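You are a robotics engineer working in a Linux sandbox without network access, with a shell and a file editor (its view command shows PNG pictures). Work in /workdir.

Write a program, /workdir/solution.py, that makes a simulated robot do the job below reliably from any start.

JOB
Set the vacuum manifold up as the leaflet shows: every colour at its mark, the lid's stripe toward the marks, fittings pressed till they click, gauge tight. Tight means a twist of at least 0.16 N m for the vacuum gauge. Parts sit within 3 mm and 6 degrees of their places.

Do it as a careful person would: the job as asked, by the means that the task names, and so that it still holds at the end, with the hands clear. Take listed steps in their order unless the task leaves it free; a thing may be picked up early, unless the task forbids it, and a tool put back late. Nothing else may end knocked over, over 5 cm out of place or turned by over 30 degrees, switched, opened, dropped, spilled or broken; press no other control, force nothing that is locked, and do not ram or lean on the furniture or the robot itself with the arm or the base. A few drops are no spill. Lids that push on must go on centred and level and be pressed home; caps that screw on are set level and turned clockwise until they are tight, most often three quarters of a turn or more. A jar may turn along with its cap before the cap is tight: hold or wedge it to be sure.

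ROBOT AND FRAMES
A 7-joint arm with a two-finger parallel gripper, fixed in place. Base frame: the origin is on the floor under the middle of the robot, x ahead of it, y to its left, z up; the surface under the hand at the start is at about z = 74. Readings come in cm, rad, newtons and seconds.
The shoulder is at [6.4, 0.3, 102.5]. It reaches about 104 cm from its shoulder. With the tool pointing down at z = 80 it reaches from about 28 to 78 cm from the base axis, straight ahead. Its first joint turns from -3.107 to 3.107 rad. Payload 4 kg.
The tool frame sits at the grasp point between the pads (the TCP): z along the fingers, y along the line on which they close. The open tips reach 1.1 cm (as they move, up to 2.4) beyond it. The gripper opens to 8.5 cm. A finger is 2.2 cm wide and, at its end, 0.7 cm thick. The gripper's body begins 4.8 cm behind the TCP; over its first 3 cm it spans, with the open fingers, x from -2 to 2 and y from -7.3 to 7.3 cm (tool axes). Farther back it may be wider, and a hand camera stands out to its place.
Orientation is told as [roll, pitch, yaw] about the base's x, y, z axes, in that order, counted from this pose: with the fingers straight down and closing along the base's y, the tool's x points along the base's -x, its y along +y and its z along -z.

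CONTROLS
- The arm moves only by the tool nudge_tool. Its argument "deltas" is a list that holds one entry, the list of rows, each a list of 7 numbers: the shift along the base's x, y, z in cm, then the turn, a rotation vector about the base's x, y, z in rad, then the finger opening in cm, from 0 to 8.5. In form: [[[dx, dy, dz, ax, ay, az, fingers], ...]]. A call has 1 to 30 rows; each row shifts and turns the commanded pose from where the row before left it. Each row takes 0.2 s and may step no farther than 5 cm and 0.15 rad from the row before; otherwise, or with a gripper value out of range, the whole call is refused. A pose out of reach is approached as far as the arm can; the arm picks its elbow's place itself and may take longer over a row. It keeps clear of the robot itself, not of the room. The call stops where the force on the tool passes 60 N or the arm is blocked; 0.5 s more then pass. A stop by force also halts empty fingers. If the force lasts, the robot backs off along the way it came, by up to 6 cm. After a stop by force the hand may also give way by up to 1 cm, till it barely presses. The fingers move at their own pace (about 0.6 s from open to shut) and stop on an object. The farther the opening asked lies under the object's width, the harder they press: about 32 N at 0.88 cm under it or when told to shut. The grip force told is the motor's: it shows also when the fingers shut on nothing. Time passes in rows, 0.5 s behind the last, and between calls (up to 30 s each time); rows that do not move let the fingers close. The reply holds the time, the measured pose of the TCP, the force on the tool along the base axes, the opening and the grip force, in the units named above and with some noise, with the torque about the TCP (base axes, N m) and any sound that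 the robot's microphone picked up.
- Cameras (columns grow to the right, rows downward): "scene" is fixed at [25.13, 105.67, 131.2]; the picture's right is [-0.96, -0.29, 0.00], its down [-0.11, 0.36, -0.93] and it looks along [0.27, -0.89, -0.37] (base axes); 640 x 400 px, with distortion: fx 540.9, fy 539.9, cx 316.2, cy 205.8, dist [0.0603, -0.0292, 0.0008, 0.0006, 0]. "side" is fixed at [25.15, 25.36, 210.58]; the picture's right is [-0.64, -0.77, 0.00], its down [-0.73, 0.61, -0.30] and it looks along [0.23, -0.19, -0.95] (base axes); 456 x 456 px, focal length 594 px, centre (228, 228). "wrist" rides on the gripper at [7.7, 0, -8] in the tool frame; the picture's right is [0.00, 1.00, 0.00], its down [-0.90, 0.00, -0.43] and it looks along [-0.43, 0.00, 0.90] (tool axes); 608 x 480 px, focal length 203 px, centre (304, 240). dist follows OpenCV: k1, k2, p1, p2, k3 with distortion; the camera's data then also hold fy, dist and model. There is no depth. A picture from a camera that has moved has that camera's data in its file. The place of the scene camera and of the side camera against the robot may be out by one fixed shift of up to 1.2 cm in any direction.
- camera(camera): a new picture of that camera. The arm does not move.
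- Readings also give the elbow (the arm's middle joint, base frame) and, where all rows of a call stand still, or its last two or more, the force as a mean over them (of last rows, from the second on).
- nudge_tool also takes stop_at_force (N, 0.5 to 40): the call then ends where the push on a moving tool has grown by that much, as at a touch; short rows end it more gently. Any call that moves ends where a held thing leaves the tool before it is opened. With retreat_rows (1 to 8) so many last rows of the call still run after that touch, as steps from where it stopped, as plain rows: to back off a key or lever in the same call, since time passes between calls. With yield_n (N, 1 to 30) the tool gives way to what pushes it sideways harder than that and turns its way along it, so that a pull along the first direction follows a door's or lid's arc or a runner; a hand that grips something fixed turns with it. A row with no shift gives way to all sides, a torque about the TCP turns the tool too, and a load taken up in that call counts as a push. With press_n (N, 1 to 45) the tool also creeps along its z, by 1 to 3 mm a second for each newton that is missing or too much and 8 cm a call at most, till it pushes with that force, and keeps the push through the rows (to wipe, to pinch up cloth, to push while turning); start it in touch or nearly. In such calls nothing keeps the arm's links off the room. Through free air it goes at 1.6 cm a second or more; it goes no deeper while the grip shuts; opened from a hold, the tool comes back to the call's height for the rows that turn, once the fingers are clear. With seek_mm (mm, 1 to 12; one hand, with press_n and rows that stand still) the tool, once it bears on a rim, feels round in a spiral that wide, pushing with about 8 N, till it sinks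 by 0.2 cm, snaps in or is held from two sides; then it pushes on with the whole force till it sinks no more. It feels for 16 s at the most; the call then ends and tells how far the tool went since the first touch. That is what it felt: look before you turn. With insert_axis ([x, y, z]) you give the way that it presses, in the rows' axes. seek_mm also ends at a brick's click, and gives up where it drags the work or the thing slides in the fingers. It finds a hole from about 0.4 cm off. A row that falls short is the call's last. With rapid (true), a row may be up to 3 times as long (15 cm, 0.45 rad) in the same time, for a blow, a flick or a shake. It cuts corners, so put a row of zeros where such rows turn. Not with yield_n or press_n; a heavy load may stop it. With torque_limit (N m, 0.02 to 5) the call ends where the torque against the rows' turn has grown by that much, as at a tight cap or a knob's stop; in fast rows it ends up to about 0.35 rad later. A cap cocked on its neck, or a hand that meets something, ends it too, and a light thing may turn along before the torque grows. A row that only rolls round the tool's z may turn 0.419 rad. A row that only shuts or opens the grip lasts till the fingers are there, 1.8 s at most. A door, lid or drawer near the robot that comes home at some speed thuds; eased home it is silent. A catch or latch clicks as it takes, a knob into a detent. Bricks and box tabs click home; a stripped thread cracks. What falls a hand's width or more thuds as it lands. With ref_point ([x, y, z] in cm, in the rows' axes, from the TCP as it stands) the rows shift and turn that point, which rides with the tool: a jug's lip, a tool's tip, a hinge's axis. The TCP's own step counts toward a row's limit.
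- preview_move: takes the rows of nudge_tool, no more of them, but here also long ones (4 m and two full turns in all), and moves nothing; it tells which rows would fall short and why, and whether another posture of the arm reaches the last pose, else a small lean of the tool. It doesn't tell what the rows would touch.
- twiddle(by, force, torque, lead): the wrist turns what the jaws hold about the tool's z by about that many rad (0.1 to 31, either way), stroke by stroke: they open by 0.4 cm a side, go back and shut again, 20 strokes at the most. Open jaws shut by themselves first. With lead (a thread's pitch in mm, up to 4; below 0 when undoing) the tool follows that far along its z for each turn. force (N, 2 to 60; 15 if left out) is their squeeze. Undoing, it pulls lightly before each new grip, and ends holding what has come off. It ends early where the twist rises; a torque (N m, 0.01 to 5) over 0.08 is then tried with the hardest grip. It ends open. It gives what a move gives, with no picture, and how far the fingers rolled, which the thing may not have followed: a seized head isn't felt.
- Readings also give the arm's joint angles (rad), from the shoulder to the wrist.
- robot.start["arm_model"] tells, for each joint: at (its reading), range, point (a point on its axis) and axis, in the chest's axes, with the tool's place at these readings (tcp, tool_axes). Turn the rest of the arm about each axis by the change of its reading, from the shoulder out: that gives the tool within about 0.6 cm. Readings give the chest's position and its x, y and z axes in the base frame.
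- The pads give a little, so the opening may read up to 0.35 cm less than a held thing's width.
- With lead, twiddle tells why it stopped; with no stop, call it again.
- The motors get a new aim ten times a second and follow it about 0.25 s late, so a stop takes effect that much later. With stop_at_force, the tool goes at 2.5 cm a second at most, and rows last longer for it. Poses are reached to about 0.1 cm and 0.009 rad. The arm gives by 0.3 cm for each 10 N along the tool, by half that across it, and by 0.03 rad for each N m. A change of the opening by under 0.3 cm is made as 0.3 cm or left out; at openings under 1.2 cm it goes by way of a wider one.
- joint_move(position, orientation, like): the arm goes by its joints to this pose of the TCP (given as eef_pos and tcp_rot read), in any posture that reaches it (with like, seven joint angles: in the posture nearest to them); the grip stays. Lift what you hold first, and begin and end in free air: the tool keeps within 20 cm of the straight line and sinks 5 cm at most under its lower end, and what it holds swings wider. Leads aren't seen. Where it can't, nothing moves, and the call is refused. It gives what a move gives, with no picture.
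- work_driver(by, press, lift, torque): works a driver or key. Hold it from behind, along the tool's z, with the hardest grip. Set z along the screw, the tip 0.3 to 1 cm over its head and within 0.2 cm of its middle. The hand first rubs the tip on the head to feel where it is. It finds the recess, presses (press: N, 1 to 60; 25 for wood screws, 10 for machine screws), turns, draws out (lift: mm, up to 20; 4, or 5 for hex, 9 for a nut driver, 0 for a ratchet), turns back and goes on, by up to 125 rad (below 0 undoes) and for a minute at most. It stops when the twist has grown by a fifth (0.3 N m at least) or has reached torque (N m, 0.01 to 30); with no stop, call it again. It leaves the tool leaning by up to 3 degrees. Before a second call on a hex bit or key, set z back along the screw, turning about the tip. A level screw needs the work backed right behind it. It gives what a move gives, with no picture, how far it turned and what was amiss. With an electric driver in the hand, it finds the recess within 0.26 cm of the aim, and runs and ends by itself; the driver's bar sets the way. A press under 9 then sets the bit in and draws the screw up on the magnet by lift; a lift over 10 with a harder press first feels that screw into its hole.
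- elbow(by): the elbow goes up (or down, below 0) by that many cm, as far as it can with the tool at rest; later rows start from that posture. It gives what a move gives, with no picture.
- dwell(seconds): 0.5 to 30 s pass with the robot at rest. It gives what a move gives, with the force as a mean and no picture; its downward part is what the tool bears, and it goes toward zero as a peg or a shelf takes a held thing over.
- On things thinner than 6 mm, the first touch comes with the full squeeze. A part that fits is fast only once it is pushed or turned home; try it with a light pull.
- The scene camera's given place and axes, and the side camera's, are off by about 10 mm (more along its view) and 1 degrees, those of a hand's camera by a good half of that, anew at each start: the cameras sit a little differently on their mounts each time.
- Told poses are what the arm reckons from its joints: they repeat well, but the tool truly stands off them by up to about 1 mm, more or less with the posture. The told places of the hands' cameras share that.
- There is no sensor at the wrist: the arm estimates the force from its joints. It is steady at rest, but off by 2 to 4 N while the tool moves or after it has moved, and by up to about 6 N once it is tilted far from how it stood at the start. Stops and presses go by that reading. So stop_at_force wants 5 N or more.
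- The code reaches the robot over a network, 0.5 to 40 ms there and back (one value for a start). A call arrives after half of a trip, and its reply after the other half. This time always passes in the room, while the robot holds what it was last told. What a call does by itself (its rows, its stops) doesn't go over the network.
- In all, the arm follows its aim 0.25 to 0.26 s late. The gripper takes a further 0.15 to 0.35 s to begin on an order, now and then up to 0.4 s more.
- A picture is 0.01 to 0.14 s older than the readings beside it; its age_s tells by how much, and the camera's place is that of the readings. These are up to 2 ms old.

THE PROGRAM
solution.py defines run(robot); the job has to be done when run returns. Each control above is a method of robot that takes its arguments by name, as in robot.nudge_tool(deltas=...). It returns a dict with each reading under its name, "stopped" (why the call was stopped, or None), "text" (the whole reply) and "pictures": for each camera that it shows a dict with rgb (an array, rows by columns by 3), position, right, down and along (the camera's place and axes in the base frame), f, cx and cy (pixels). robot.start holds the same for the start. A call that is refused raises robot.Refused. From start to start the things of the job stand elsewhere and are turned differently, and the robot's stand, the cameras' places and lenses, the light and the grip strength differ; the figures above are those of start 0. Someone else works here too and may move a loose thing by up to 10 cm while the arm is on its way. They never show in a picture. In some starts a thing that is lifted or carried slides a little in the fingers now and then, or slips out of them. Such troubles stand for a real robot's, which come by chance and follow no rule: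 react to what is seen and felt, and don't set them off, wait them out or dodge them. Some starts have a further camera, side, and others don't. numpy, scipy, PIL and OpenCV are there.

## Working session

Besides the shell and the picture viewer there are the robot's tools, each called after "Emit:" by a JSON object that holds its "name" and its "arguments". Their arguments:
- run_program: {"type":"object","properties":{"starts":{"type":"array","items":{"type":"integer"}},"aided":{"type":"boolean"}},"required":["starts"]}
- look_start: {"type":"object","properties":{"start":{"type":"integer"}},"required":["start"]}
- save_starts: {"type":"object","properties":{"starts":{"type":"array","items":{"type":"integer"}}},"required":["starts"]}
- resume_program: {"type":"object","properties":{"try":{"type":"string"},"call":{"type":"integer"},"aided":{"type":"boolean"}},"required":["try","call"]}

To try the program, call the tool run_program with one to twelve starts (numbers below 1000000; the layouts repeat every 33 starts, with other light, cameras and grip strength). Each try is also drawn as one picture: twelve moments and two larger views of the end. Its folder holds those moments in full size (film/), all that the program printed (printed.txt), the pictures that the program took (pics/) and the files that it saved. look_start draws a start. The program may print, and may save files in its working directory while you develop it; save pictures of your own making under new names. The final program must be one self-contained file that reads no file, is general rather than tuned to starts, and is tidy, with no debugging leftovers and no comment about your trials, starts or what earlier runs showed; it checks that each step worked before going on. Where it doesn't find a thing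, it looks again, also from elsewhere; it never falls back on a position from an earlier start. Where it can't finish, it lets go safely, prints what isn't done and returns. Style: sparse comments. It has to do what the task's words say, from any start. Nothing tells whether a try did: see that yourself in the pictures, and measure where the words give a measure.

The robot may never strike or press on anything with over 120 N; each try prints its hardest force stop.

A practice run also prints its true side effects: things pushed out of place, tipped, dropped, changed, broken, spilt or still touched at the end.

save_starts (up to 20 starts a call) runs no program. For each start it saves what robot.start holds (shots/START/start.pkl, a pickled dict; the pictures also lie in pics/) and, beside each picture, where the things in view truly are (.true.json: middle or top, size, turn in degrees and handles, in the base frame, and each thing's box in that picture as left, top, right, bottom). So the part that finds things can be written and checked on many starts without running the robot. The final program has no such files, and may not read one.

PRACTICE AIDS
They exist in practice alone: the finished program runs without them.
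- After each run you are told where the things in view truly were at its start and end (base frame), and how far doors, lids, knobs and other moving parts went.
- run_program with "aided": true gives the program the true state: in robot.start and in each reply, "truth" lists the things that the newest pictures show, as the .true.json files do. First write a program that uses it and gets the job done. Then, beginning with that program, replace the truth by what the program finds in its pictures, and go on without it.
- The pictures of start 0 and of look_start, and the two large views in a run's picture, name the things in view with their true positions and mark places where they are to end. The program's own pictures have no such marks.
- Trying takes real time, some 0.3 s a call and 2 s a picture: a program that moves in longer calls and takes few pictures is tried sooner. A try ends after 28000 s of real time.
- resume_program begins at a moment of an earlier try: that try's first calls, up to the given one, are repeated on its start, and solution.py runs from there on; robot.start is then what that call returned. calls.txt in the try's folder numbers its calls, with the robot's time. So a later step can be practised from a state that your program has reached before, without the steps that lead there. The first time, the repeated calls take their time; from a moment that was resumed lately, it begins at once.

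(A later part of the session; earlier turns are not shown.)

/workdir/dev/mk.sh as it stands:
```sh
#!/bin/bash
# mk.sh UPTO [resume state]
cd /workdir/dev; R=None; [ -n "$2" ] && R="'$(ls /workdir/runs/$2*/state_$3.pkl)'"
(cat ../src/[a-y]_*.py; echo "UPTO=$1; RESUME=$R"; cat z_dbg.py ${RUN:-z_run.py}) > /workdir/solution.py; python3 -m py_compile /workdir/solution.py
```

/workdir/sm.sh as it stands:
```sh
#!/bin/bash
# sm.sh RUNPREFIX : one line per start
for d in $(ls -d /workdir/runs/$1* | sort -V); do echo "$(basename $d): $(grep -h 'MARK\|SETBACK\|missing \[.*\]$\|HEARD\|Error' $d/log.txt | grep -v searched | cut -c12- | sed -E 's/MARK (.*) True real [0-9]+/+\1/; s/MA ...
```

View /workdir/v/a.png

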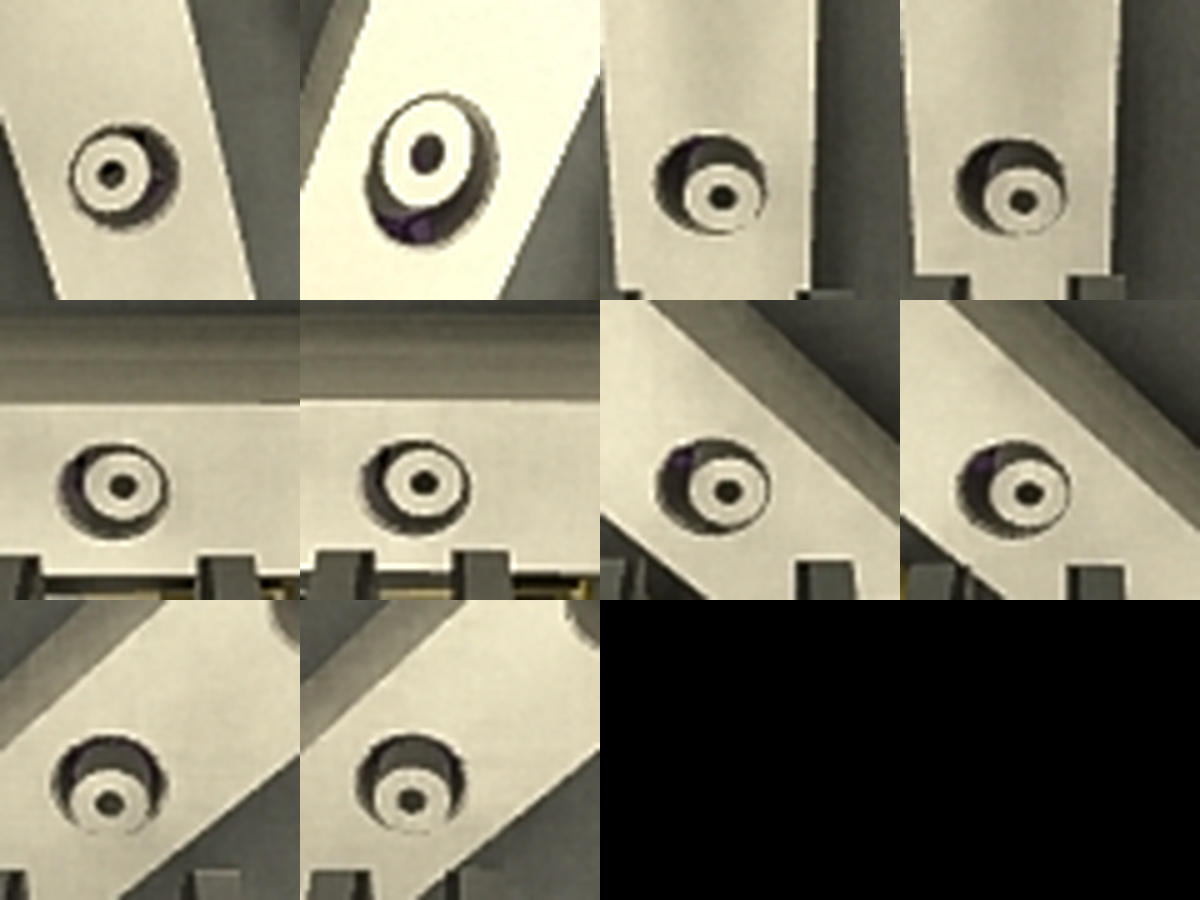

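```bash
cd /workdir/dev; ./mk.sh 123456; cp -r ../src /tmp/src_040
```

```text
(no output)
```

Emit:
{"name": "run_program", "arguments": {"starts": [103,67,69,72,74,76,77]}}

```text
start 103: the program ran to its end; ended at 2839 s after 1708 calls; force stops 0; side effects: none; picture: runs/040_start103/film.png
truly, at the start (base frame, cm): manifold tank middle [60.8, 5.2, 79.1], turned -91.0 degrees; collection rack middle [68.5, -31.3, 79.0], turned -127.0 degrees; manifold lid middle [55.1, -31.6, 76.4], turned -82.0 degrees; red collection tube middle [61.7, 39.7, 79.2], turned -90.0 degrees; yellow collection tube middle [61.7, 27.1, 79.2], turned -90.0 degrees; green collection tube middle [61.7, 35.5, 79.2], turned -90.0 degrees; blue collection tube middle [61.7, 43.9, 79.2], turned -90.0 degrees; purple collection tube middle [61.7, 31.3, 79.2], turned -90.0 degrees; red stopcock middle [37.5, 35.2, 74.5], turned 17.0 degrees; red filter column middle [56.9, 26.5, 75.9], turned 158.0 degrees; yellow stopcock middle [61.9, 47.8, 74.9], turned 90.0 degrees; yellow filter column middle [53.7, 43.9, 78.9], turned -90.0 degrees; green stopcock middle [50.2, 36.0, 75.6], turned -58.0 degrees; green filter column middle [57.7, 46.2, 75.9], turned -11.0 degrees; blanking plug middle [47.8, -3.5, 74.6], turned -2.0 degrees; blue stopcock middle [48.7, 42.0, 75.6], turned 2.0 degrees
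truly, at the end (base frame, cm): manifold tank middle [59.2, -1.2, 79.1], turned -91.0 degrees; collection rack middle [59.6, 2.1, 79.3], turned 89.0 degrees; manifold lid middle [59.5, 2.0, 84.9], turned -91.0 degrees; red collection tube middle [59.8, 10.4, 79.5], turned -135.0 degrees; yellow collection tube middle [59.7, 7.1, 79.5], turned 120.0 degrees; green collection tube middle [59.7, 3.8, 79.5], turned 180.0 degrees; blue collection tube middle [59.6, -2.8, 79.5], turned 89.0 degrees; purple collection tube middle [59.6, -6.1, 79.5], turned 90.0 degrees; red stopcock middle [59.3, 10.2, 87.1], turned -90.0 degrees; red filter column middle [59.6, 10.2, 91.4], turned -165.0 degrees; yellow stopcock middle [59.2, 6.9, 87.1], turned -88.0 degrees; yellow filter column middle [59.5, 6.9, 91.4], turned -75.0 degrees; green stopcock middle [59.2, 3.6, 87.1], turned -90.0 degrees; green filter column middle [59.5, 3.6, 91.4], turned 90.0 degrees; blanking plug middle [61.4, -1.8, 86.6], turned -45.0 degrees; blue stopcock middle [59.1, -3.0, 87.1], turned -88.0 degrees
Not done: plug

start 67: the program ran to its end; ended at 2398 s after 1482 calls; force stops 0; side effects: none; picture: runs/040_start67/film.png
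truly, at the start (base frame, cm): manifold tank middle [68.4, -10.3, 79.1], turned -92.0 degrees; collection rack middle [81.5, -45.6, 78.8], turned -32.0 degrees; manifold lid middle [64.0, -41.2, 76.4], turned -88.0 degrees; red collection tube middle [71.7, 24.7, 79.2], turned -90.0 degrees; yellow collection tube middle [71.7, 12.1, 79.2], turned -90.0 degrees; green collection tube middle [71.7, 20.5, 79.2], turned -90.0 degrees; blue collection tube middle [71.7, 28.9, 79.2], turned -90.0 degrees; purple collection tube middle [71.7, 16.3, 79.2], turned -90.0 degrees; red stopcock middle [55.4, 12.1, 77.1], turned -90.0 degrees; red filter column middle [47.8, 21.0, 74.8], turned -157.0 degrees; yellow stopcock middle [58.7, 23.9, 75.6], turned -70.0 degrees; yellow filter column middle [60.4, 14.2, 75.9], turned -20.0 degrees; green stopcock middle [69.2, 24.2, 75.6], turned -2.0 degrees; green filter column middle [48.8, 13.3, 75.2], turned -179.0 degrees; blanking plug middle [47.7, -30.3, 74.6], turned 74.0 degrees; blue stopcock middle [53.5, 24.5, 75.6], turned 13.0 degrees
truly, at the end (base frame, cm): manifold tank middle [68.4, -10.3, 79.1], turned -93.0 degrees; collection rack middle [69.0, -7.2, 79.3], turned -93.0 degrees; manifold lid middle [68.8, -7.1, 84.9], turned -93.0 degrees; red collection tube middle [69.4, 1.0, 79.5], turned 87.0 degrees; yellow collection tube middle [69.2, -2.2, 79.5], turned 57.0 degrees; green collection tube middle [69.1, -5.6, 79.5], turned -3.0 degrees; blue collection tube middle [68.7, -12.1, 79.5], turned -48.0 degrees; purple collection tube middle [68.6, -15.5, 79.5], turned 43.0 degrees; red stopcock middle [69.0, 1.1, 87.1], turned -93.0 degrees; red filter column middle [69.2, 1.1, 91.4], turned 85.0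 degrees; yellow stopcock middle [68.8, -2.2, 87.1], turned -96.0 degrees; yellow filter column middle [69.1, -2.2, 91.4], turned -123.0 degrees; green stopcock middle [68.6, -5.4, 87.1], turned -96.0 degrees; green filter column middle [68.9, -5.5, 91.4], turned 10.0 degrees; blanking plug middle [68.8, -8.8, 86.7], turned -171.0 degrees; blue stopcock middle [68.3, -12.1, 87.1], turned -93.0 degrees
The manifold is set up.

start 69: the program ran to its end; ended at 1942 s after 1207 calls; force stops 0; side effects: none; picture: runs/040_start69/film.png
truly, at the start (base frame, cm): manifold tank middle [54.2, -15.3, 79.1], turned -85.0 degrees; collection rack middle [67.3, -49.8, 78.8], turned 136.0 degrees; manifold lid middle [51.4, -47.1, 76.4], turned -87.0 degrees; red collection tube middle [56.7, 19.7, 79.2], turned -90.0 degrees; yellow collection tube middle [56.7, 7.1, 79.2], turned -90.0 degrees; green collection tube middle [56.7, 15.5, 79.2], turned -90.0 degrees; blue collection tube middle [56.7, 23.9, 79.2], turned -90.0 degrees; purple collection tube middle [56.7, 11.3, 79.2], turned -90.0 degrees; red stopcock middle [53.0, 26.0, 75.6], turned 13.0 degrees; red filter column middle [44.9, 20.4, 75.9], turned 173.0 degrees; yellow stopcock middle [38.0, 21.0, 75.6], turned 27.0 degrees; yellow filter column middle [33.1, 14.2, 75.1], turned -49.0 degrees; green stopcock middle [52.5, 22.5, 75.6], turned 168.0 degrees; green filter column middle [37.6, 25.6, 75.8], turned 134.0 degrees; blanking plug middle [35.6, -30.1, 74.6], turned 131.0 degrees; blue stopcock middle [43.8, 11.4, 75.6], turned -132.0 degrees
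truly, at the end (base frame, cm): manifold tank middle [54.2, -15.4, 79.1], turned -85.0 degrees; collection rack middle [54.3, -12.2, 79.3], turned 96.0 degrees; manifold lid middle [54.2, -12.2, 84.9], turned -85.0 degrees; red collection tube middle [53.5, -4.0, 79.5], turned 95.0 degrees; yellow collection tube middle [53.8, -7.2, 79.5], turned -54.0 degrees; green collection tube middle [54.1, -10.5, 79.5], turned -175.0 degrees; blue collection tube middle [54.8, -17.2, 79.5], turned 95.0 degrees; purple collection tube middle [55.1, -20.4, 79.5], turned -39.0 degrees; red stopcock middle [53.1, -4.0, 87.1], turned -85.0 degrees; red filter column middle [53.4, -4.0, 91.4], turned -98.0 degrees; yellow stopcock middle [53.5, -7.3, 87.1], turned -85.0 degrees; yellow filter column middle [53.7, -7.3, 91.4], turned 5.0 degrees; green stopcock middle [53.8, -10.6, 87.1], turned -86.0 degrees; green filter column middle [54.1, -10.6, 91.4], turned -155.0 degrees; blanking plug middle [54.4, -13.8, 86.7], turned -143.0 degrees; blue stopcock middle [54.4, -17.1, 87.1], turned -85.0 degrees
The manifold is set up.

start 72: the program ran to its end; ended at 1931 s after 1184 calls; force stops 0; side effects: none; picture: runs/040_start72/film.png
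truly, at the start (base frame, cm): manifold tank middle [67.2, -9.2, 79.1], turned -91.0 degrees; collection rack middle [72.4, -38.4, 79.0], turned 95.0 degrees; manifold lid middle [61.8, -38.5, 76.4], turned 90.0 degrees; red collection tube middle [66.7, 24.7, 79.2], turned -90.0 degrees; yellow collection tube middle [66.7, 12.1, 79.2], turned -90.0 degrees; green collection tube middle [66.7, 20.5, 79.2], turned -90.0 degrees; blue collection tube middle [66.7, 28.9, 79.2], turned -90.0 degrees; purple collection tube middle [66.7, 16.3, 79.2], turned -90.0 degrees; red stopcock middle [46.7, 27.3, 75.6], turned 140.0 degrees; red filter column middle [44.3, 31.7, 74.8], turned 141.0 degrees; yellow stopcock middle [41.2, 18.5, 74.5], turned 114.0 degrees; yellow filter column middle [61.2, 28.6, 75.9], turned -10.0 degrees; green stopcock middle [46.8, 19.2, 75.6], turned 167.0 degrees; green filter column middle [41.6, 22.9, 74.8], turned 12.0 degrees; blanking plug middle [42.5, -28.9, 74.6], turned -153.0 degrees; blue stopcock middle [54.0, 19.0, 75.6], turned -150.0 degrees
truly, at the end (base frame, cm): manifold tank middle [67.2, -9.2, 79.1], turned -92.0 degrees; collection rack middle [67.6, -6.0, 79.3], turned 89.0 degrees; manifold lid middle [67.5, -6.1, 84.9], turned -92.0 degrees; red collection tube middle [67.8, 2.3, 79.5], turned 134.0 degrees; yellow collection tube middle [67.7, -1.1, 79.5], turned -121.0 degrees; green collection tube middle [67.6, -4.3, 79.5], turned 179.0 degrees; blue collection tube middle [67.6, -10.8, 79.5], turned 73.0 degrees; purple collection tube middle [67.5, -14.1, 79.5], turned 88.0 degrees; red stopcock middle [67.5, 2.2, 87.1], turned -89.0 degrees; red filter column middle [67.8, 2.2, 91.4], turned 27.0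 degrees; yellow stopcock middle [67.4, -1.1, 87.1], turned -92.0 degrees; yellow filter column middle [67.7, -1.1, 91.4], turned 101.0 degrees; green stopcock middle [67.3, -4.4, 87.1], turned -93.0 degrees; green filter column middle [67.6, -4.4, 91.4], turned 173.0 degrees; blanking plug middle [67.5, -7.7, 86.7], turned -172.0 degrees; blue stopcock middle [67.1, -11.0, 87.1], turned -88.0 degrees
The manifold is set up.

start 74: the program ran to its end; ended at 1884 s after 1143 calls; force stops 0; side effects: none; picture: runs/040_start74/film.png
truly, at the start (base frame, cm): manifold tank middle [61.0, -10.9, 79.1], turned -83.0 degrees; collection rack middle [65.6, -41.1, 79.0], turned -95.0 degrees; manifold lid middle [52.7, -43.1, 76.4], turned -87.0 degrees; red collection tube middle [61.7, 24.7, 79.2], turned -90.0 degrees; yellow collection tube middle [61.7, 12.1, 79.2], turned -90.0 degrees; green collection tube middle [61.7, 20.5, 79.2], turned -90.0 degrees; blue collection tube middle [61.7, 28.9, 79.2], turned -91.0 degrees; purple collection tube middle [61.7, 16.3, 79.2], turned -90.0 degrees; red stopcock middle [42.8, 22.0, 75.6], turned 2.0 degrees; red filter column middle [37.7, 31.5, 74.8], turned 176.0 degrees; yellow stopcock middle [37.1, 13.2, 74.5], turned 25.0 degrees; yellow filter column middle [43.4, 34.4, 75.2], turned 134.0 degrees; green stopcock middle [43.4, 27.0, 75.7], turned -28.0 degrees; green filter column middle [57.8, 32.1, 75.8], turned 143.0 degrees; blanking plug middle [45.0, -32.0, 75.7], turned -145.0 degrees; blue stopcock middle [38.0, 27.1, 74.6], turned -10.0 degrees
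truly, at the end (base frame, cm): manifold tank middle [61.0, -10.9, 79.1], turned -83.0 degrees; collection rack middle [61.0, -7.7, 79.3], turned 97.0 degrees; manifold lid middle [60.8, -7.7, 84.9], turned -83.0 degrees; red collection tube middle [60.1, 0.5, 79.5], turned -128.0 degrees; yellow collection tube middle [60.4, -2.9, 79.5], turned 67.0 degrees; green collection tube middle [60.9, -6.0, 79.5], turned -173.0 degrees; blue collection tube middle [61.5, -12.7, 79.5], turned -54.0 degrees; purple collection tube middle [62.0, -16.0, 79.5], turned 142.0 degrees; red stopcock middle [59.6, 0.4, 87.1], turned -83.0 degrees; red filter column middle [59.9, 0.5, 91.4], turned -7.0 degrees; yellow stopcock middle [60.0, -2.8, 87.1], turned -83.0 degrees; yellow filter column middle [60.3, -2.8, 91.4], turned -107.0 degrees; green stopcock middle [60.4, -6.1, 87.1], turned -84.0 degrees; green filter column middle [60.6, -6.1, 91.4], turned 87.0 degrees; blanking plug middle [61.0, -9.4, 86.7], turned -144.0 degrees; blue stopcock middle [61.1, -12.7, 87.1], turned -82.0 degrees
The manifold is set up.

start 76: the program ran to its end; ended at 1778 s after 1065 calls; force stops 0; side effects: none; picture: runs/040_start76/film.png
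truly, at the start (base frame, cm): manifold tank middle [54.8, -0.4, 79.1], turned -87.0 degrees; collection rack middle [66.6, -26.5, 78.7], turned -172.0 degrees; manifold lid middle [48.1, -31.1, 76.4], turned -86.0 degrees; red collection tube middle [56.7, 34.7, 79.2], turned -90.0 degrees; yellow collection tube middle [56.7, 22.1, 79.2], turned -90.0 degrees; green collection tube middle [56.7, 30.5, 79.2], turned -90.0 degrees; blue collection tube middle [56.7, 38.9, 79.2], turned -90.0 degrees; purple collection tube middle [56.7, 26.3, 79.2], turned -90.0 degrees; red stopcock middle [44.4, 36.1, 75.6], turned -116.0 degrees; red filter column middle [36.4, 45.3, 74.8], turned -51.0 degrees; yellow stopcock middle [43.6, 41.5, 75.6], turned 155.0 degrees; yellow filter column middle [35.5, 38.3, 75.8], turned 91.0 degrees; green stopcock middle [38.1, 26.1, 75.6], turned 10.0 degrees; green filter column middle [43.3, 31.4, 75.9], turned 171.0 degrees; blanking plug middle [39.0, -12.1, 74.6], turned -66.0 degrees; blue stopcock middle [36.8, 29.6, 75.6], turned -139.0 degrees
truly, at the end (base frame, cm): manifold tank middle [54.8, -0.4, 79.1], turned -87.0 degrees; collection rack middle [55.1, 2.8, 79.3], turned -87.0 degrees; manifold lid middle [54.9, 2.8, 84.9], turned -87.0 degrees; red collection tube middle [54.7, 11.0, 79.5], turned 48.0 degrees; yellow collection tube middle [54.9, 7.7, 79.5], turned 123.0 degrees; green collection tube middle [55.1, 4.5, 79.5], turned 3.0 degrees; blue collection tube middle [55.5, -2.1, 79.5], turned 93.0 degrees; purple collection tube middle [55.6, -5.5, 79.5], turned -42.0 degrees; red stopcock middle [54.2, 11.1, 87.1], turned -86.0 degrees; red filter column middle [54.5, 11.1, 91.4], turned 153.0 degrees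; yellow stopcock middle [54.4, 7.8, 87.1], turned -84.0 degrees; yellow filter column middle [54.6, 7.8, 91.4], turned -12.0 degrees; green stopcock middle [54.5, 4.5, 87.1], turned -87.0 degrees; green filter column middle [54.8, 4.5, 91.4], turned 90.0 degrees; blanking plug middle [55.0, 1.2, 86.7], turned -142.0 degrees; blue stopcock middle [54.9, -2.1, 87.1], turned -87.0 degrees
The manifold is set up.

start 77: the program ran to its end; ended at 1992 s after 1168 calls; force stops 0; side effects: none; picture: runs/040_start77/film.png
truly, at the start (base frame, cm): manifold tank middle [71.7, -3.8, 79.1], turned -92.0 degrees; collection rack middle [74.5, -39.7, 79.0], turned 81.0 degrees; manifold lid middle [64.0, -34.7, 76.4], turned 102.0 degrees; red collection tube middle [71.7, 29.7, 79.2], turned -90.0 degrees; yellow collection tube middle [71.7, 17.1, 79.2], turned -90.0 degrees; green collection tube middle [71.7, 25.5, 79.2], turned -90.0 degrees; blue collection tube middle [71.7, 33.9, 79.2], turned -90.0 degrees; purple collection tube middle [71.7, 21.3, 79.2], turned -90.0 degrees; red stopcock middle [53.5, 35.1, 75.6], turned -15.0 degrees; red filter column middle [68.2, 16.9, 75.9], turned -17.0 degrees; yellow stopcock middle [61.0, 22.2, 75.7], turned -44.0 degrees; yellow filter column middle [46.0, 25.5, 74.8], turned 151.0 degrees; green stopcock middle [58.0, 27.6, 75.6], turned -156.0 degrees; green filter column middle [67.1, 35.0, 75.9], turned 156.0 degrees; blanking plug middle [53.0, -30.8, 75.7], turned -142.0 degrees; blue stopcock middle [51.5, 21.9, 75.6], turned 62.0 degrees
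truly, at the end (base frame, cm): manifold tank middle [71.7, -3.8, 79.1], turned -92.0 degrees; collection rack middle [72.2, -0.5, 79.3], turned 88.0 degrees; manifold lid middle [72.1, -0.7, 84.9], turned -92.0 degrees; red collection tube middle [72.4, 7.7, 79.5], turned -2.0 degrees; yellow collection tube middle [72.5, 4.5, 79.5], turned 133.0 degrees; green collection tube middle [72.2, 1.2, 79.5], turned 178.0 degrees; blue collection tube middle [72.1, -5.4, 79.5], turned -77.0 degrees; purple collection tube middle [72.0, -8.8, 79.5], turned 133.0 degrees; red stopcock middle [72.0, 7.6, 87.1], turned -91.0 degrees; red filter column middle [72.3, 7.6, 91.4], turned 67.0 degrees; yellow stopcock middle [71.9, 4.3, 87.1], turned -90.0 degrees; yellow filter column middle [72.2, 4.3, 91.4], turned -103.0 degrees; green stopcock middle [71.8, 1.0, 87.1], turned -91.0 degrees; green filter column middle [72.1, 1.0, 91.4], turned 179.0 degrees; blanking plug middle [72.0, -2.3, 86.7], turned 80.0 degrees; blue stopcock middle [71.6, -5.6, 87.1], turned -92.0 degrees
The manifold is set up.
```

```bash
cd /workdir; ./sm.sh 040; grep -n "^ *[0-9]* *[0-9]* plug\|MARK\|SETBACK" runs/040_start103/log.txt | cut -c1-150
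```

```text
040_start67: S 128 missing [] +gauge !the grip is not right +rack +redT +yT +gT +bT +pT +lid ~snap +redS ~snap +pS ~snap +plug ~snap +gS ~snap +bS ~snap +yS ~snap +redC ~snap +yC ~snap +gC !not found ~snap +pC !not found ~snap +bC MARK end real 2628  [2628s]
040_start69: S 133 missing [] +gauge 3x!the grip is not right +rack +redT +yT +gT +bT +pT +lid ~snap +plug ~snap +redS ~snap +yS ~snap +gS ~snap +bS ~snap +pS ~snap +yC ~snap +gC ~snap +pC ~snap +redC ~snap +bC MARK end real 2138  [2138s]
040_start72: S 124 missing [] +gauge +rack +redT +yT +gT +bT +pT +lid ~snap +plug ~snap +redS ~snap +yS ~snap +gS ~snap +bS ~snap +pS ~snap +redC ~snap +gC ~snap +bC ~snap +yC !no grip ~snap +pC MARK end real 2230  [2230s]
040_start74: S 129 missing [] +gauge +rack +redT +yT +gT +bT +pT +lid ~snap +yS ~snap +bS ~snap +plug ~snap +redS ~snap +gS ~snap +pS ~snap +redC ~snap +yC ~snap +pC ~snap +gC ~snap +bC MARK end real 2163  [2163s]
040_start76: S 134 missing [] +gauge +rack +redT +yT +gT +bT +pT +lid ~snap +yS ~snap +bS ~snap +plug ~snap +gS ~snap +pS ~snap +redS ~snap +pC ~snap +redC ~snap +yC ~snap +gC ~snap +bC MARK end real 2016  [2016s]
040_start77: S 133 missing [] +gauge +rack +redT +yT +gT +bT +pT +lid ~snap +yS ~snap +bS ~snap +pS ~snap +plug ~snap +redS ~snap +gS ~snap +yC ~snap +bC ~snap +redC ~snap +gC ~snap +pC MARK end real 2193  [2193s]
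040_start103: !Traceback (most recent call last): S 151 missing ['lid'] +gauge +rack +redT +yT +gT +bT +pT +lid ~snap +redS !it does not go in ~snap +gS !no way to carry it ~snap +pS !no grip !not found ~snap +bS ~snap +yS 2x!not found FAIL(plug) ~snap +yC ~snap +gC ~snap +bC ~snap +pC ~snap +redC MARK end real 3184  [3184s]
4:   9    15   SETBACK Traceback (most recent call last):
33:  47    75 MARK survey real 151
70:  94   295 MARK gauge True real 440
96: 127   346 MARK rack True real 538
124: 158   389 MARK red tube True real 617
152: 189   431 MARK yellow tube True real 685
185: 222   480 MARK green tube True real 760
213: 254   522 MARK blue tube True real 807
246: 288   572 MARK purple tube True real 857
283: 331   636 MARK lid True real 925
332: 395   729 MARK red stopcock True real 1013
333: 395   729 plug trouble 0.2
439: 620  1035   SETBACK it does not go in
495: 706  1163 MARK green stopcock True real 1470
520: 745  1227   SETBACK no way to carry it
575: 838  1370 MARK purple stopcock True real 1661
584: 844  1388   SETBACK no grip
585: 846  1409 plug trouble 1.4
647: 952  1583   SETBACK not found
694:1008  1682 MARK blue stopcock True real 2010
780:1119  1877 MARK yellow stopcock True real 2219
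781:1119  1877 plug trouble 3.6
858:1256  2109   SETBACK not found
859:1258  2123 plug trouble 5.8
936:1394  2356   SETBACK not found
937:1396  2370 MARK plug False real 2756
974:1434  2420 MARK yellow column True real 2802
1036:1500  2523 MARK green column True real 2899
1090:1557  2599 MARK blue column True real 2965
1141:1616  2681 MARK purple column True real 3042
1204:1704  2832 MARK red column True real 3180
1205:1708  2839 MARK end real 3184
```

```bash
cd /workdir; sed -n 1,34p runs/040_start103/log.txt | cut -c1-170; sed -n 333,446p runs/040_start103/log.txt | cut -c1-210
```

```text
   5     9   look 0
   7    13   look 1
   9    15   look 2
   9    15   SETBACK Traceback (most recent call last):
  File "solution.py", line 2463, in begin
    self.survey(strict)
    ~~~~~~~~~~~^^^^^^^^
  File "solution.py", line 1646, in survey
    near += self.look_closer(Pose(marks - R @ back + rise * Z, R) for rise in (0, 3, 6))
            ~~~~~~~~~~~~~~~~^^^^^^^^^^^^^^^^^^^^^^^^^^^^^^^^^^^^^^^^^^^^^^^^^^^^^^^^^^^^
  File "solution.py", line 1631, in look_closer
    raise Setback("the tank has been moved")
<run_path>.Setback: the tank has been moved

  17    25   look 3
  19    29   look 4
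  21    31   look 5
  23    36   look 6
  25    38   look 7
  25    38 calibrated 5 mad 0.20 [59.6   2.01 73.98] [ 7.63 -0.39 -8.42] [0.24 0.21 0.26 0.24 0.29]
  27    45   look 8
  29    47   look 9
  31    49   look 10
  33    51   look 11
  35    54   look 12
  37    65   look 13
  37    65 calibrated 6 mad 0.25 [59.6   2.02 73.98] [ 7.69 -0.3  -8.41] [0.34 0.29 0.32 0.29 0.3  0.25]
  39    70   look 14
  41    71   look 15
  43    73   look 16
  45    74   look 17
  47    75   look 18
  47    75 MARK survey real 151
  47    75 missing ['lid']
 395   729 plug trouble 0.2
 398   734   look 96
 400   738   look 97
 400   738   refit plug 0.74 118 [0.06 0.09 0.  ]
 400   738   at [49.07 -3.58 74.6 ] [-1.    0.04  0.  ] yaw 87.9 merit 0.74 seat [59.6   0.37 85.49]
 400   738   grip cost 1.42 open 2.30 lean 12 [ 2.15 -0.02  2.93] axis [ 0.98 -0.   -0.21] tried 1
 404   744   look 98
 404   744   last look 0.91 32 aside 0.11, all 0.77 [ 0.04  0.05 -0.01]
 407   748   at grip [ 0.03  0.05 -0.04] [-0.4 -0.8  1.4] None
 408   749   shut 1.20 of 1.20 41.1 [ 0.4 -0.2  0.9] None
 411   751   look 99
 411   751   hold firm 0.75 15 [ 0.01  0.06  0.   -0.    0.   -0.   -0.    0.   -0.   -0.24] slid 0.76 [-0.01  0.06  0.   -0.    0.03 -0.   -0.    0.    0.   -0.17]
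 413   757   look 100
 413   757   hold firm 0.88 15 [ 0.01  0.04  0.   -0.    0.   -0.   -0.    0.   -0.   -0.23] slid 0.85 [-0.01  0.03  0.01 -0.    0.02 -0.   -0.    0.    0.   -0.18]
 413   757   sight tank 0.15 7 [-0. -0.  0.  0.]
 413   757   sight lid 0.75 34 [-0.16 -0.08  0.01 -0.15]
 413   757   hover error [ 0.09  0.07 -1.03 -0.    0.   -0.  ]
 415   758   over [0.01 0.01 1.23] tilt [0.4 0.3] F [ 1.4 -0.6  1.4]
 416   760   tap [ 0.02 -0.02  0.71] tilt [0.4 0.3] F [2.6 0.1 2.3] True
 419   765   tap [-0.1  -0.1   0.73] tilt [0.4 0.3] F [3.  0.7 1.9] True
 422   769   tap [0.03 0.11 0.71] tilt [0.4 0.3] F [ 4.3 -0.7  1.9] True
 425   773   tap [0.17 0.04 0.72] tilt [0.1 0.5] F [3.7 1.3 1.5] True
 428   777   tap [-0.16  0.1   0.72] tilt [0.1 0.4] F [2.6 2.4 1.9] True
 431   781   tap [ 0.11 -0.16  0.71] tilt [0.1 0.4] F [4.9 2.4 0.7] True
 434   785   tap [0.16 0.2  0.7 ] tilt [0.1 0.4] F [ 3.5  3.6 -0.1] True
 437   789   tap [-0.24 -0.13  0.66] tilt [0.2 0.4] F [3.1 1.3 1.6] True
 440   793   tap [-0.05 -0.26  0.73] tilt [-0.2  0.6] F [3.7 2.  1.8] True
 443   797   tap [-0.14  0.05  0.74] tilt [-0.3  0.8] F [1.3 1.1 0.6] True
 446   801   tap [0.02 0.19 0.71] tilt [-0.3  0.8] F [2.5 1.4 2.5] True
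 449   805   tap [0.34 0.07 0.67] tilt [-0.3  0.8] F [2.3 2.7 1.2] True
 452   810   tap [ 0.08 -0.13  0.74] tilt [-0.6  1.1] F [3.3 0.9 1.7] True
 455   814   tap [ 0.25 -0.11  0.71] tilt [-0.6  1. ] F [3.2 1.7 1.1] True
 458   818   tap [-0.29 -0.22  0.39] tilt [-0.5  1. ] F [2.3 1.  0. ] True
 461   823   tap [-0.15  0.12  0.73] tilt [-0.6  1.1] F [2.6 0.8 0.8] True
 464   827   tap [-0.27 -0.05  0.67] tilt [-0.5  1. ] F [2.  2.3 0.7] True
 467   831   tap [-0.11 -0.28  0.72] tilt [-0.5  1.1] F [ 2.1  0.4 -0.4] True
 470   835   tap [-0.09  0.28  0.72] tilt [-0.4  1. ] F [1.5 1.3 1.6] True
 473   839   tap [-0.04 -0.12  0.71] tilt [-0.7  1.1] F [2.8 1.  0.5] True
 476   843   tap [0.17 0.11 0.74] tilt [-0.8  0.6] F [2.3 1.  1.9] True
 479   847   tap [ 0.13 -0.28  0.75] tilt [-1.1  0.9] F [2.  0.  1.6] True
 481   848   look 101
 481   848   hold firm 0.84 15 [ 0.    0.01  0.   -0.    0.   -0.   -0.    0.   -0.   -0.21] slid 0.79 [-0.02  0.    0.01 -0.    0.03 -0.    0.    0.    0.   -0.16]
 481   848   sight tank 0.06 17 [-0. -0.  0. -0.]
 481   848   sight lid 0.67 39 [-0.12 -0.07  0.01 -0.21]
 481   848   hover error [ 0.33  0.2  -0.35  0.01  0.01  0.  ]
 483   849   look 102
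 483   849   hold firm 0.68 17 [ 0.    0.01  0.   -0.    0.   -0.   -0.    0.   -0.   -0.19] slid 0.54 [ 0.    0.03  0.   -0.   -0.01 -0.    0.    0.    0.   -0.1 ]
 483   849   sight tank 0.08 9 [-0.   -0.    0.   -0.01]
 483   849   sight lid 0.75 39 [-0.13 -0.09  0.02 -0.26]
 483   849   hover error [-0.01 -0.    0.06  0.    0.    0.  ]
 485   851   over [0.01 0.03 1.26] tilt [-0.1  0.1] F [1.5 2.7 0.4]
 486   853   tap [ 0.01 -0.06  0.73] tilt [-0.1  0.1] F [2.4 0.9 2.1] True
 489   857   tap [0.01 0.18 0.74] tilt [-0.1  0.1] F [2.  1.  1.3] True
 492   861   tap [ 0.06 -0.    0.73] tilt [-0.1  0.1] F [1.6 1.9 0.1] True
 495   865   tap [-0.16 -0.06  0.73] tilt [-0.1  0.1] F [1.9 1.7 1.3] True
 498   869   tap [0.21 0.12 0.74] tilt [-0.1  0. ] F [ 3.7 -0.3  0.4] True
 501   873   tap [-0.1   0.07  0.72] tilt [-0.1  0.1] F [3.8 0.7 1.2] True
 504   877   tap [-0.03 -0.21  0.75] tilt [-0.1  0. ] F [4.5 1.3 0.1] True
 507   881   tap [-0.17 -0.25  0.68] tilt [-0.4  0.2] F [ 2.2  2.5 -1.9] True
 510   886   tap [ 0.23 -0.05  0.72] tilt [-0.5  0.4] F [ 3.3  2.1 -0.3] True
 513   890   tap [0.11 0.2  0.73] tilt [-0.8  0.4] F [2.3 1.9 1.8] True
 516   895   tap [-0.38 -0.16  0.02] tilt [-0.8  0.4] F [ 3.3  2.7 -0.2] True
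 519   900   tap [-0.35 -0.23  0.04] tilt [-0.8  0.4] F [2.9 0.8 0.2] True
 522   905   tap [0.26 0.14 0.33] tilt [-0.9  0.6] F [-0.9  1.6  3.5] True
 525   910   tap [0.26 0.3  0.74] tilt [-1.3  0.8] F [2.1 0.7 1.6] True
 528   914   tap [ 0.33 -0.02  0.7 ] tilt [-1.6  0.9] F [2.6 0.4 0.6] True
 531   918   tap [0.4  0.11 0.75] tilt [-1.8  1. ] F [ 2.1  2.  -1.2] True
 534   922   tap [0.15 0.31 0.74] tilt [-1.9  1. ] F [ 1.1 -0.1  0.2] True
 537   926   tap [ 0.49 -0.16  0.73] tilt [-2.4  1.1] F [ 1.3  0.1 -0.1] True
 540   930   tap [ 0.3  -0.24  0.74] tilt [-2.1  1.2] F [ 0.4 -0.6  0.6] True
 543   934   tap [0.33 0.14 0.72] tilt [-2.1  1.1] F [2.  0.5 0.6] True
 546   938   tap [ 0.41 -0.01  0.76] tilt [-2.4  1.3] F [1.8 0.4 0.3] True
 549   943   tap [0.32 0.23 0.75] tilt [-2.7  1.5] F [0.3 0.4 0.5] True
 551   944   look 103
 551   944   hold firm 0.81 16 [ 0.03  0.03  0.   -0.    0.   -0.   -0.    0.   -0.   -0.22] slid 0.86 [ 0.01  0.01  0.01 -0.    0.04 -0.    0.    0.    0.   -0.22]
 551   944   sight tank 0.04 19 [-0.   -0.    0.   -0.01]
 551   944   sight lid 0.73 34 [-0.11 -0.07  0.02 -0.16]
 551   944   hover error [-0.25  0.31 -0.38  0.03  0.05  0.  ]
 553   945   look 104
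 553   945   hold firm 0.59 23 [ 0.01  0.01  0.   -0.    0.   -0.    0.    0.   -0.   -0.21] slid 0.79 [-0.02 -0.01  0.01  0.    0.03  0.   -0.   -0.    0.   -0.15]
 553   945   sight tank 0.04 10 [ 0. -0.  0. -0.]
 553   945   sight lid 0.80 38 [-0.07 -0.07  0.03 -0.2 ]
 553   945   hover error [-0.01  0.08 -0.04  0.03  0.02 -0.  ]
 555   946   over [0.05 0.09 1.2 ] tilt [-0.2 -0.1] F [1.4 1.3 2.1]
 556   948   tap [0.04 0.06 0.76] tilt [-0.2 -0.1] F [0.8 0.7 3.9] True
 559   952   tap [-0.05 -0.11  0.75] tilt [-0.2 -0.1] F [1.4 1.1 2.2] True
 562   956   tap [-0.1  -0.02  0.74] tilt [-0.2 -0.1] F [2.6 0.7 1.7] True
 565   960   tap [ 0.08 -0.08  0.76] tilt [-0.2 -0.1] F [2.7 0.9 2.1] True
 568   964   tap [0.2  0.08 0.7 ] tilt [-0.2 -0.1] F [2.7 0.5 1.8] True
 571   968   tap [0.03 0.13 0.74] tilt [-0.2 -0.1] F [2.7 1.9 1.8] True
 574   972   tap [-0.27 -0.15  0.75] tilt [-0.2 -0.1] F [4.3 0.4 0.5] True
 577   976   tap [-0.13  0.09  0.75] tilt [-0.2 -0.1] F [3.5 1.8 1.2] True
 580   980   tap [-0.18 -0.23  0.75] tilt [-0.2 -0.1] F [3.4 1.5 1.1] True
 583   984   tap [0.14 0.24 0.76] tilt [-0.2 -0.1] F [3.3 0.6 1.9] True
 586   989   tap [-0.03 -0.23  0.75] tilt [-0.2 -0.1] F [2.8 1.2 2. ] True
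 589   993   tap [-0.3   0.01  0.75] tilt [-0.2 -0.1] F [2.9 0.8 1.3] True
 592   997   tap [0.22 0.01 0.69] tilt [-0.5  0. ] F [0.7 0.6 0.5] True
 595  1001   tap [-0.06  0.27  0.74] tilt [-0.5 -0.1] F [1.  1.3 0.5] True
 598  1005   tap [ 0.18 -0.1   0.74] tilt [-0.5 -0.1] F [1.  2.5 1.5] True
 601  1009   tap [-0.18 -0.14  0.76] tilt [-0.8  0.1] F [3.3 1.  1.3] True
 604  1013   tap [ 0.14 -0.15  0.76] tilt [-0.5  0.1] F [6.  1.1 0.7] True
 607  1017   tap [0.23 0.18 0.73] tilt [-0.5  0. ] F [2.6 0.4 0.4] True
 610  1021   tap [-0.18  0.17  0.77] tilt [-0.5  0.1] F [1.8 0.9 1.8] True
 613  1026   tap [ 0.09 -0.3   0.75] tilt [-0.5  0.1] F [2.9 2.3 0.3] True
 616  1029   tap [0.06 0.05 0.75] tilt [-0.5  0. ] F [ 2.1 -0.1  0.1] True
 619  1034   tap [-0.17  0.05  0.76] tilt [-0.8  0.2] F [ 3.7 -1.3 -1.2] True
 620  1035   SETBACK it does not go in
 628  1044 green stopcock trouble 0.2
 631  1055   look 105
 633  1056   look 106
 633  1056   refit parts tray 0.45 623 [ 0.18 -0.01 -0.01]
 633  1056   refit blue column 0.60 416 [-0.02 -0.06  0.  ]
 633  1056   refit green stopcock 0.62 247 [-0.01 -0.    0.  ]
 633  1056   refit blue stopcock 0.74 224 [ 0.15 -0.02  0.  ]
```

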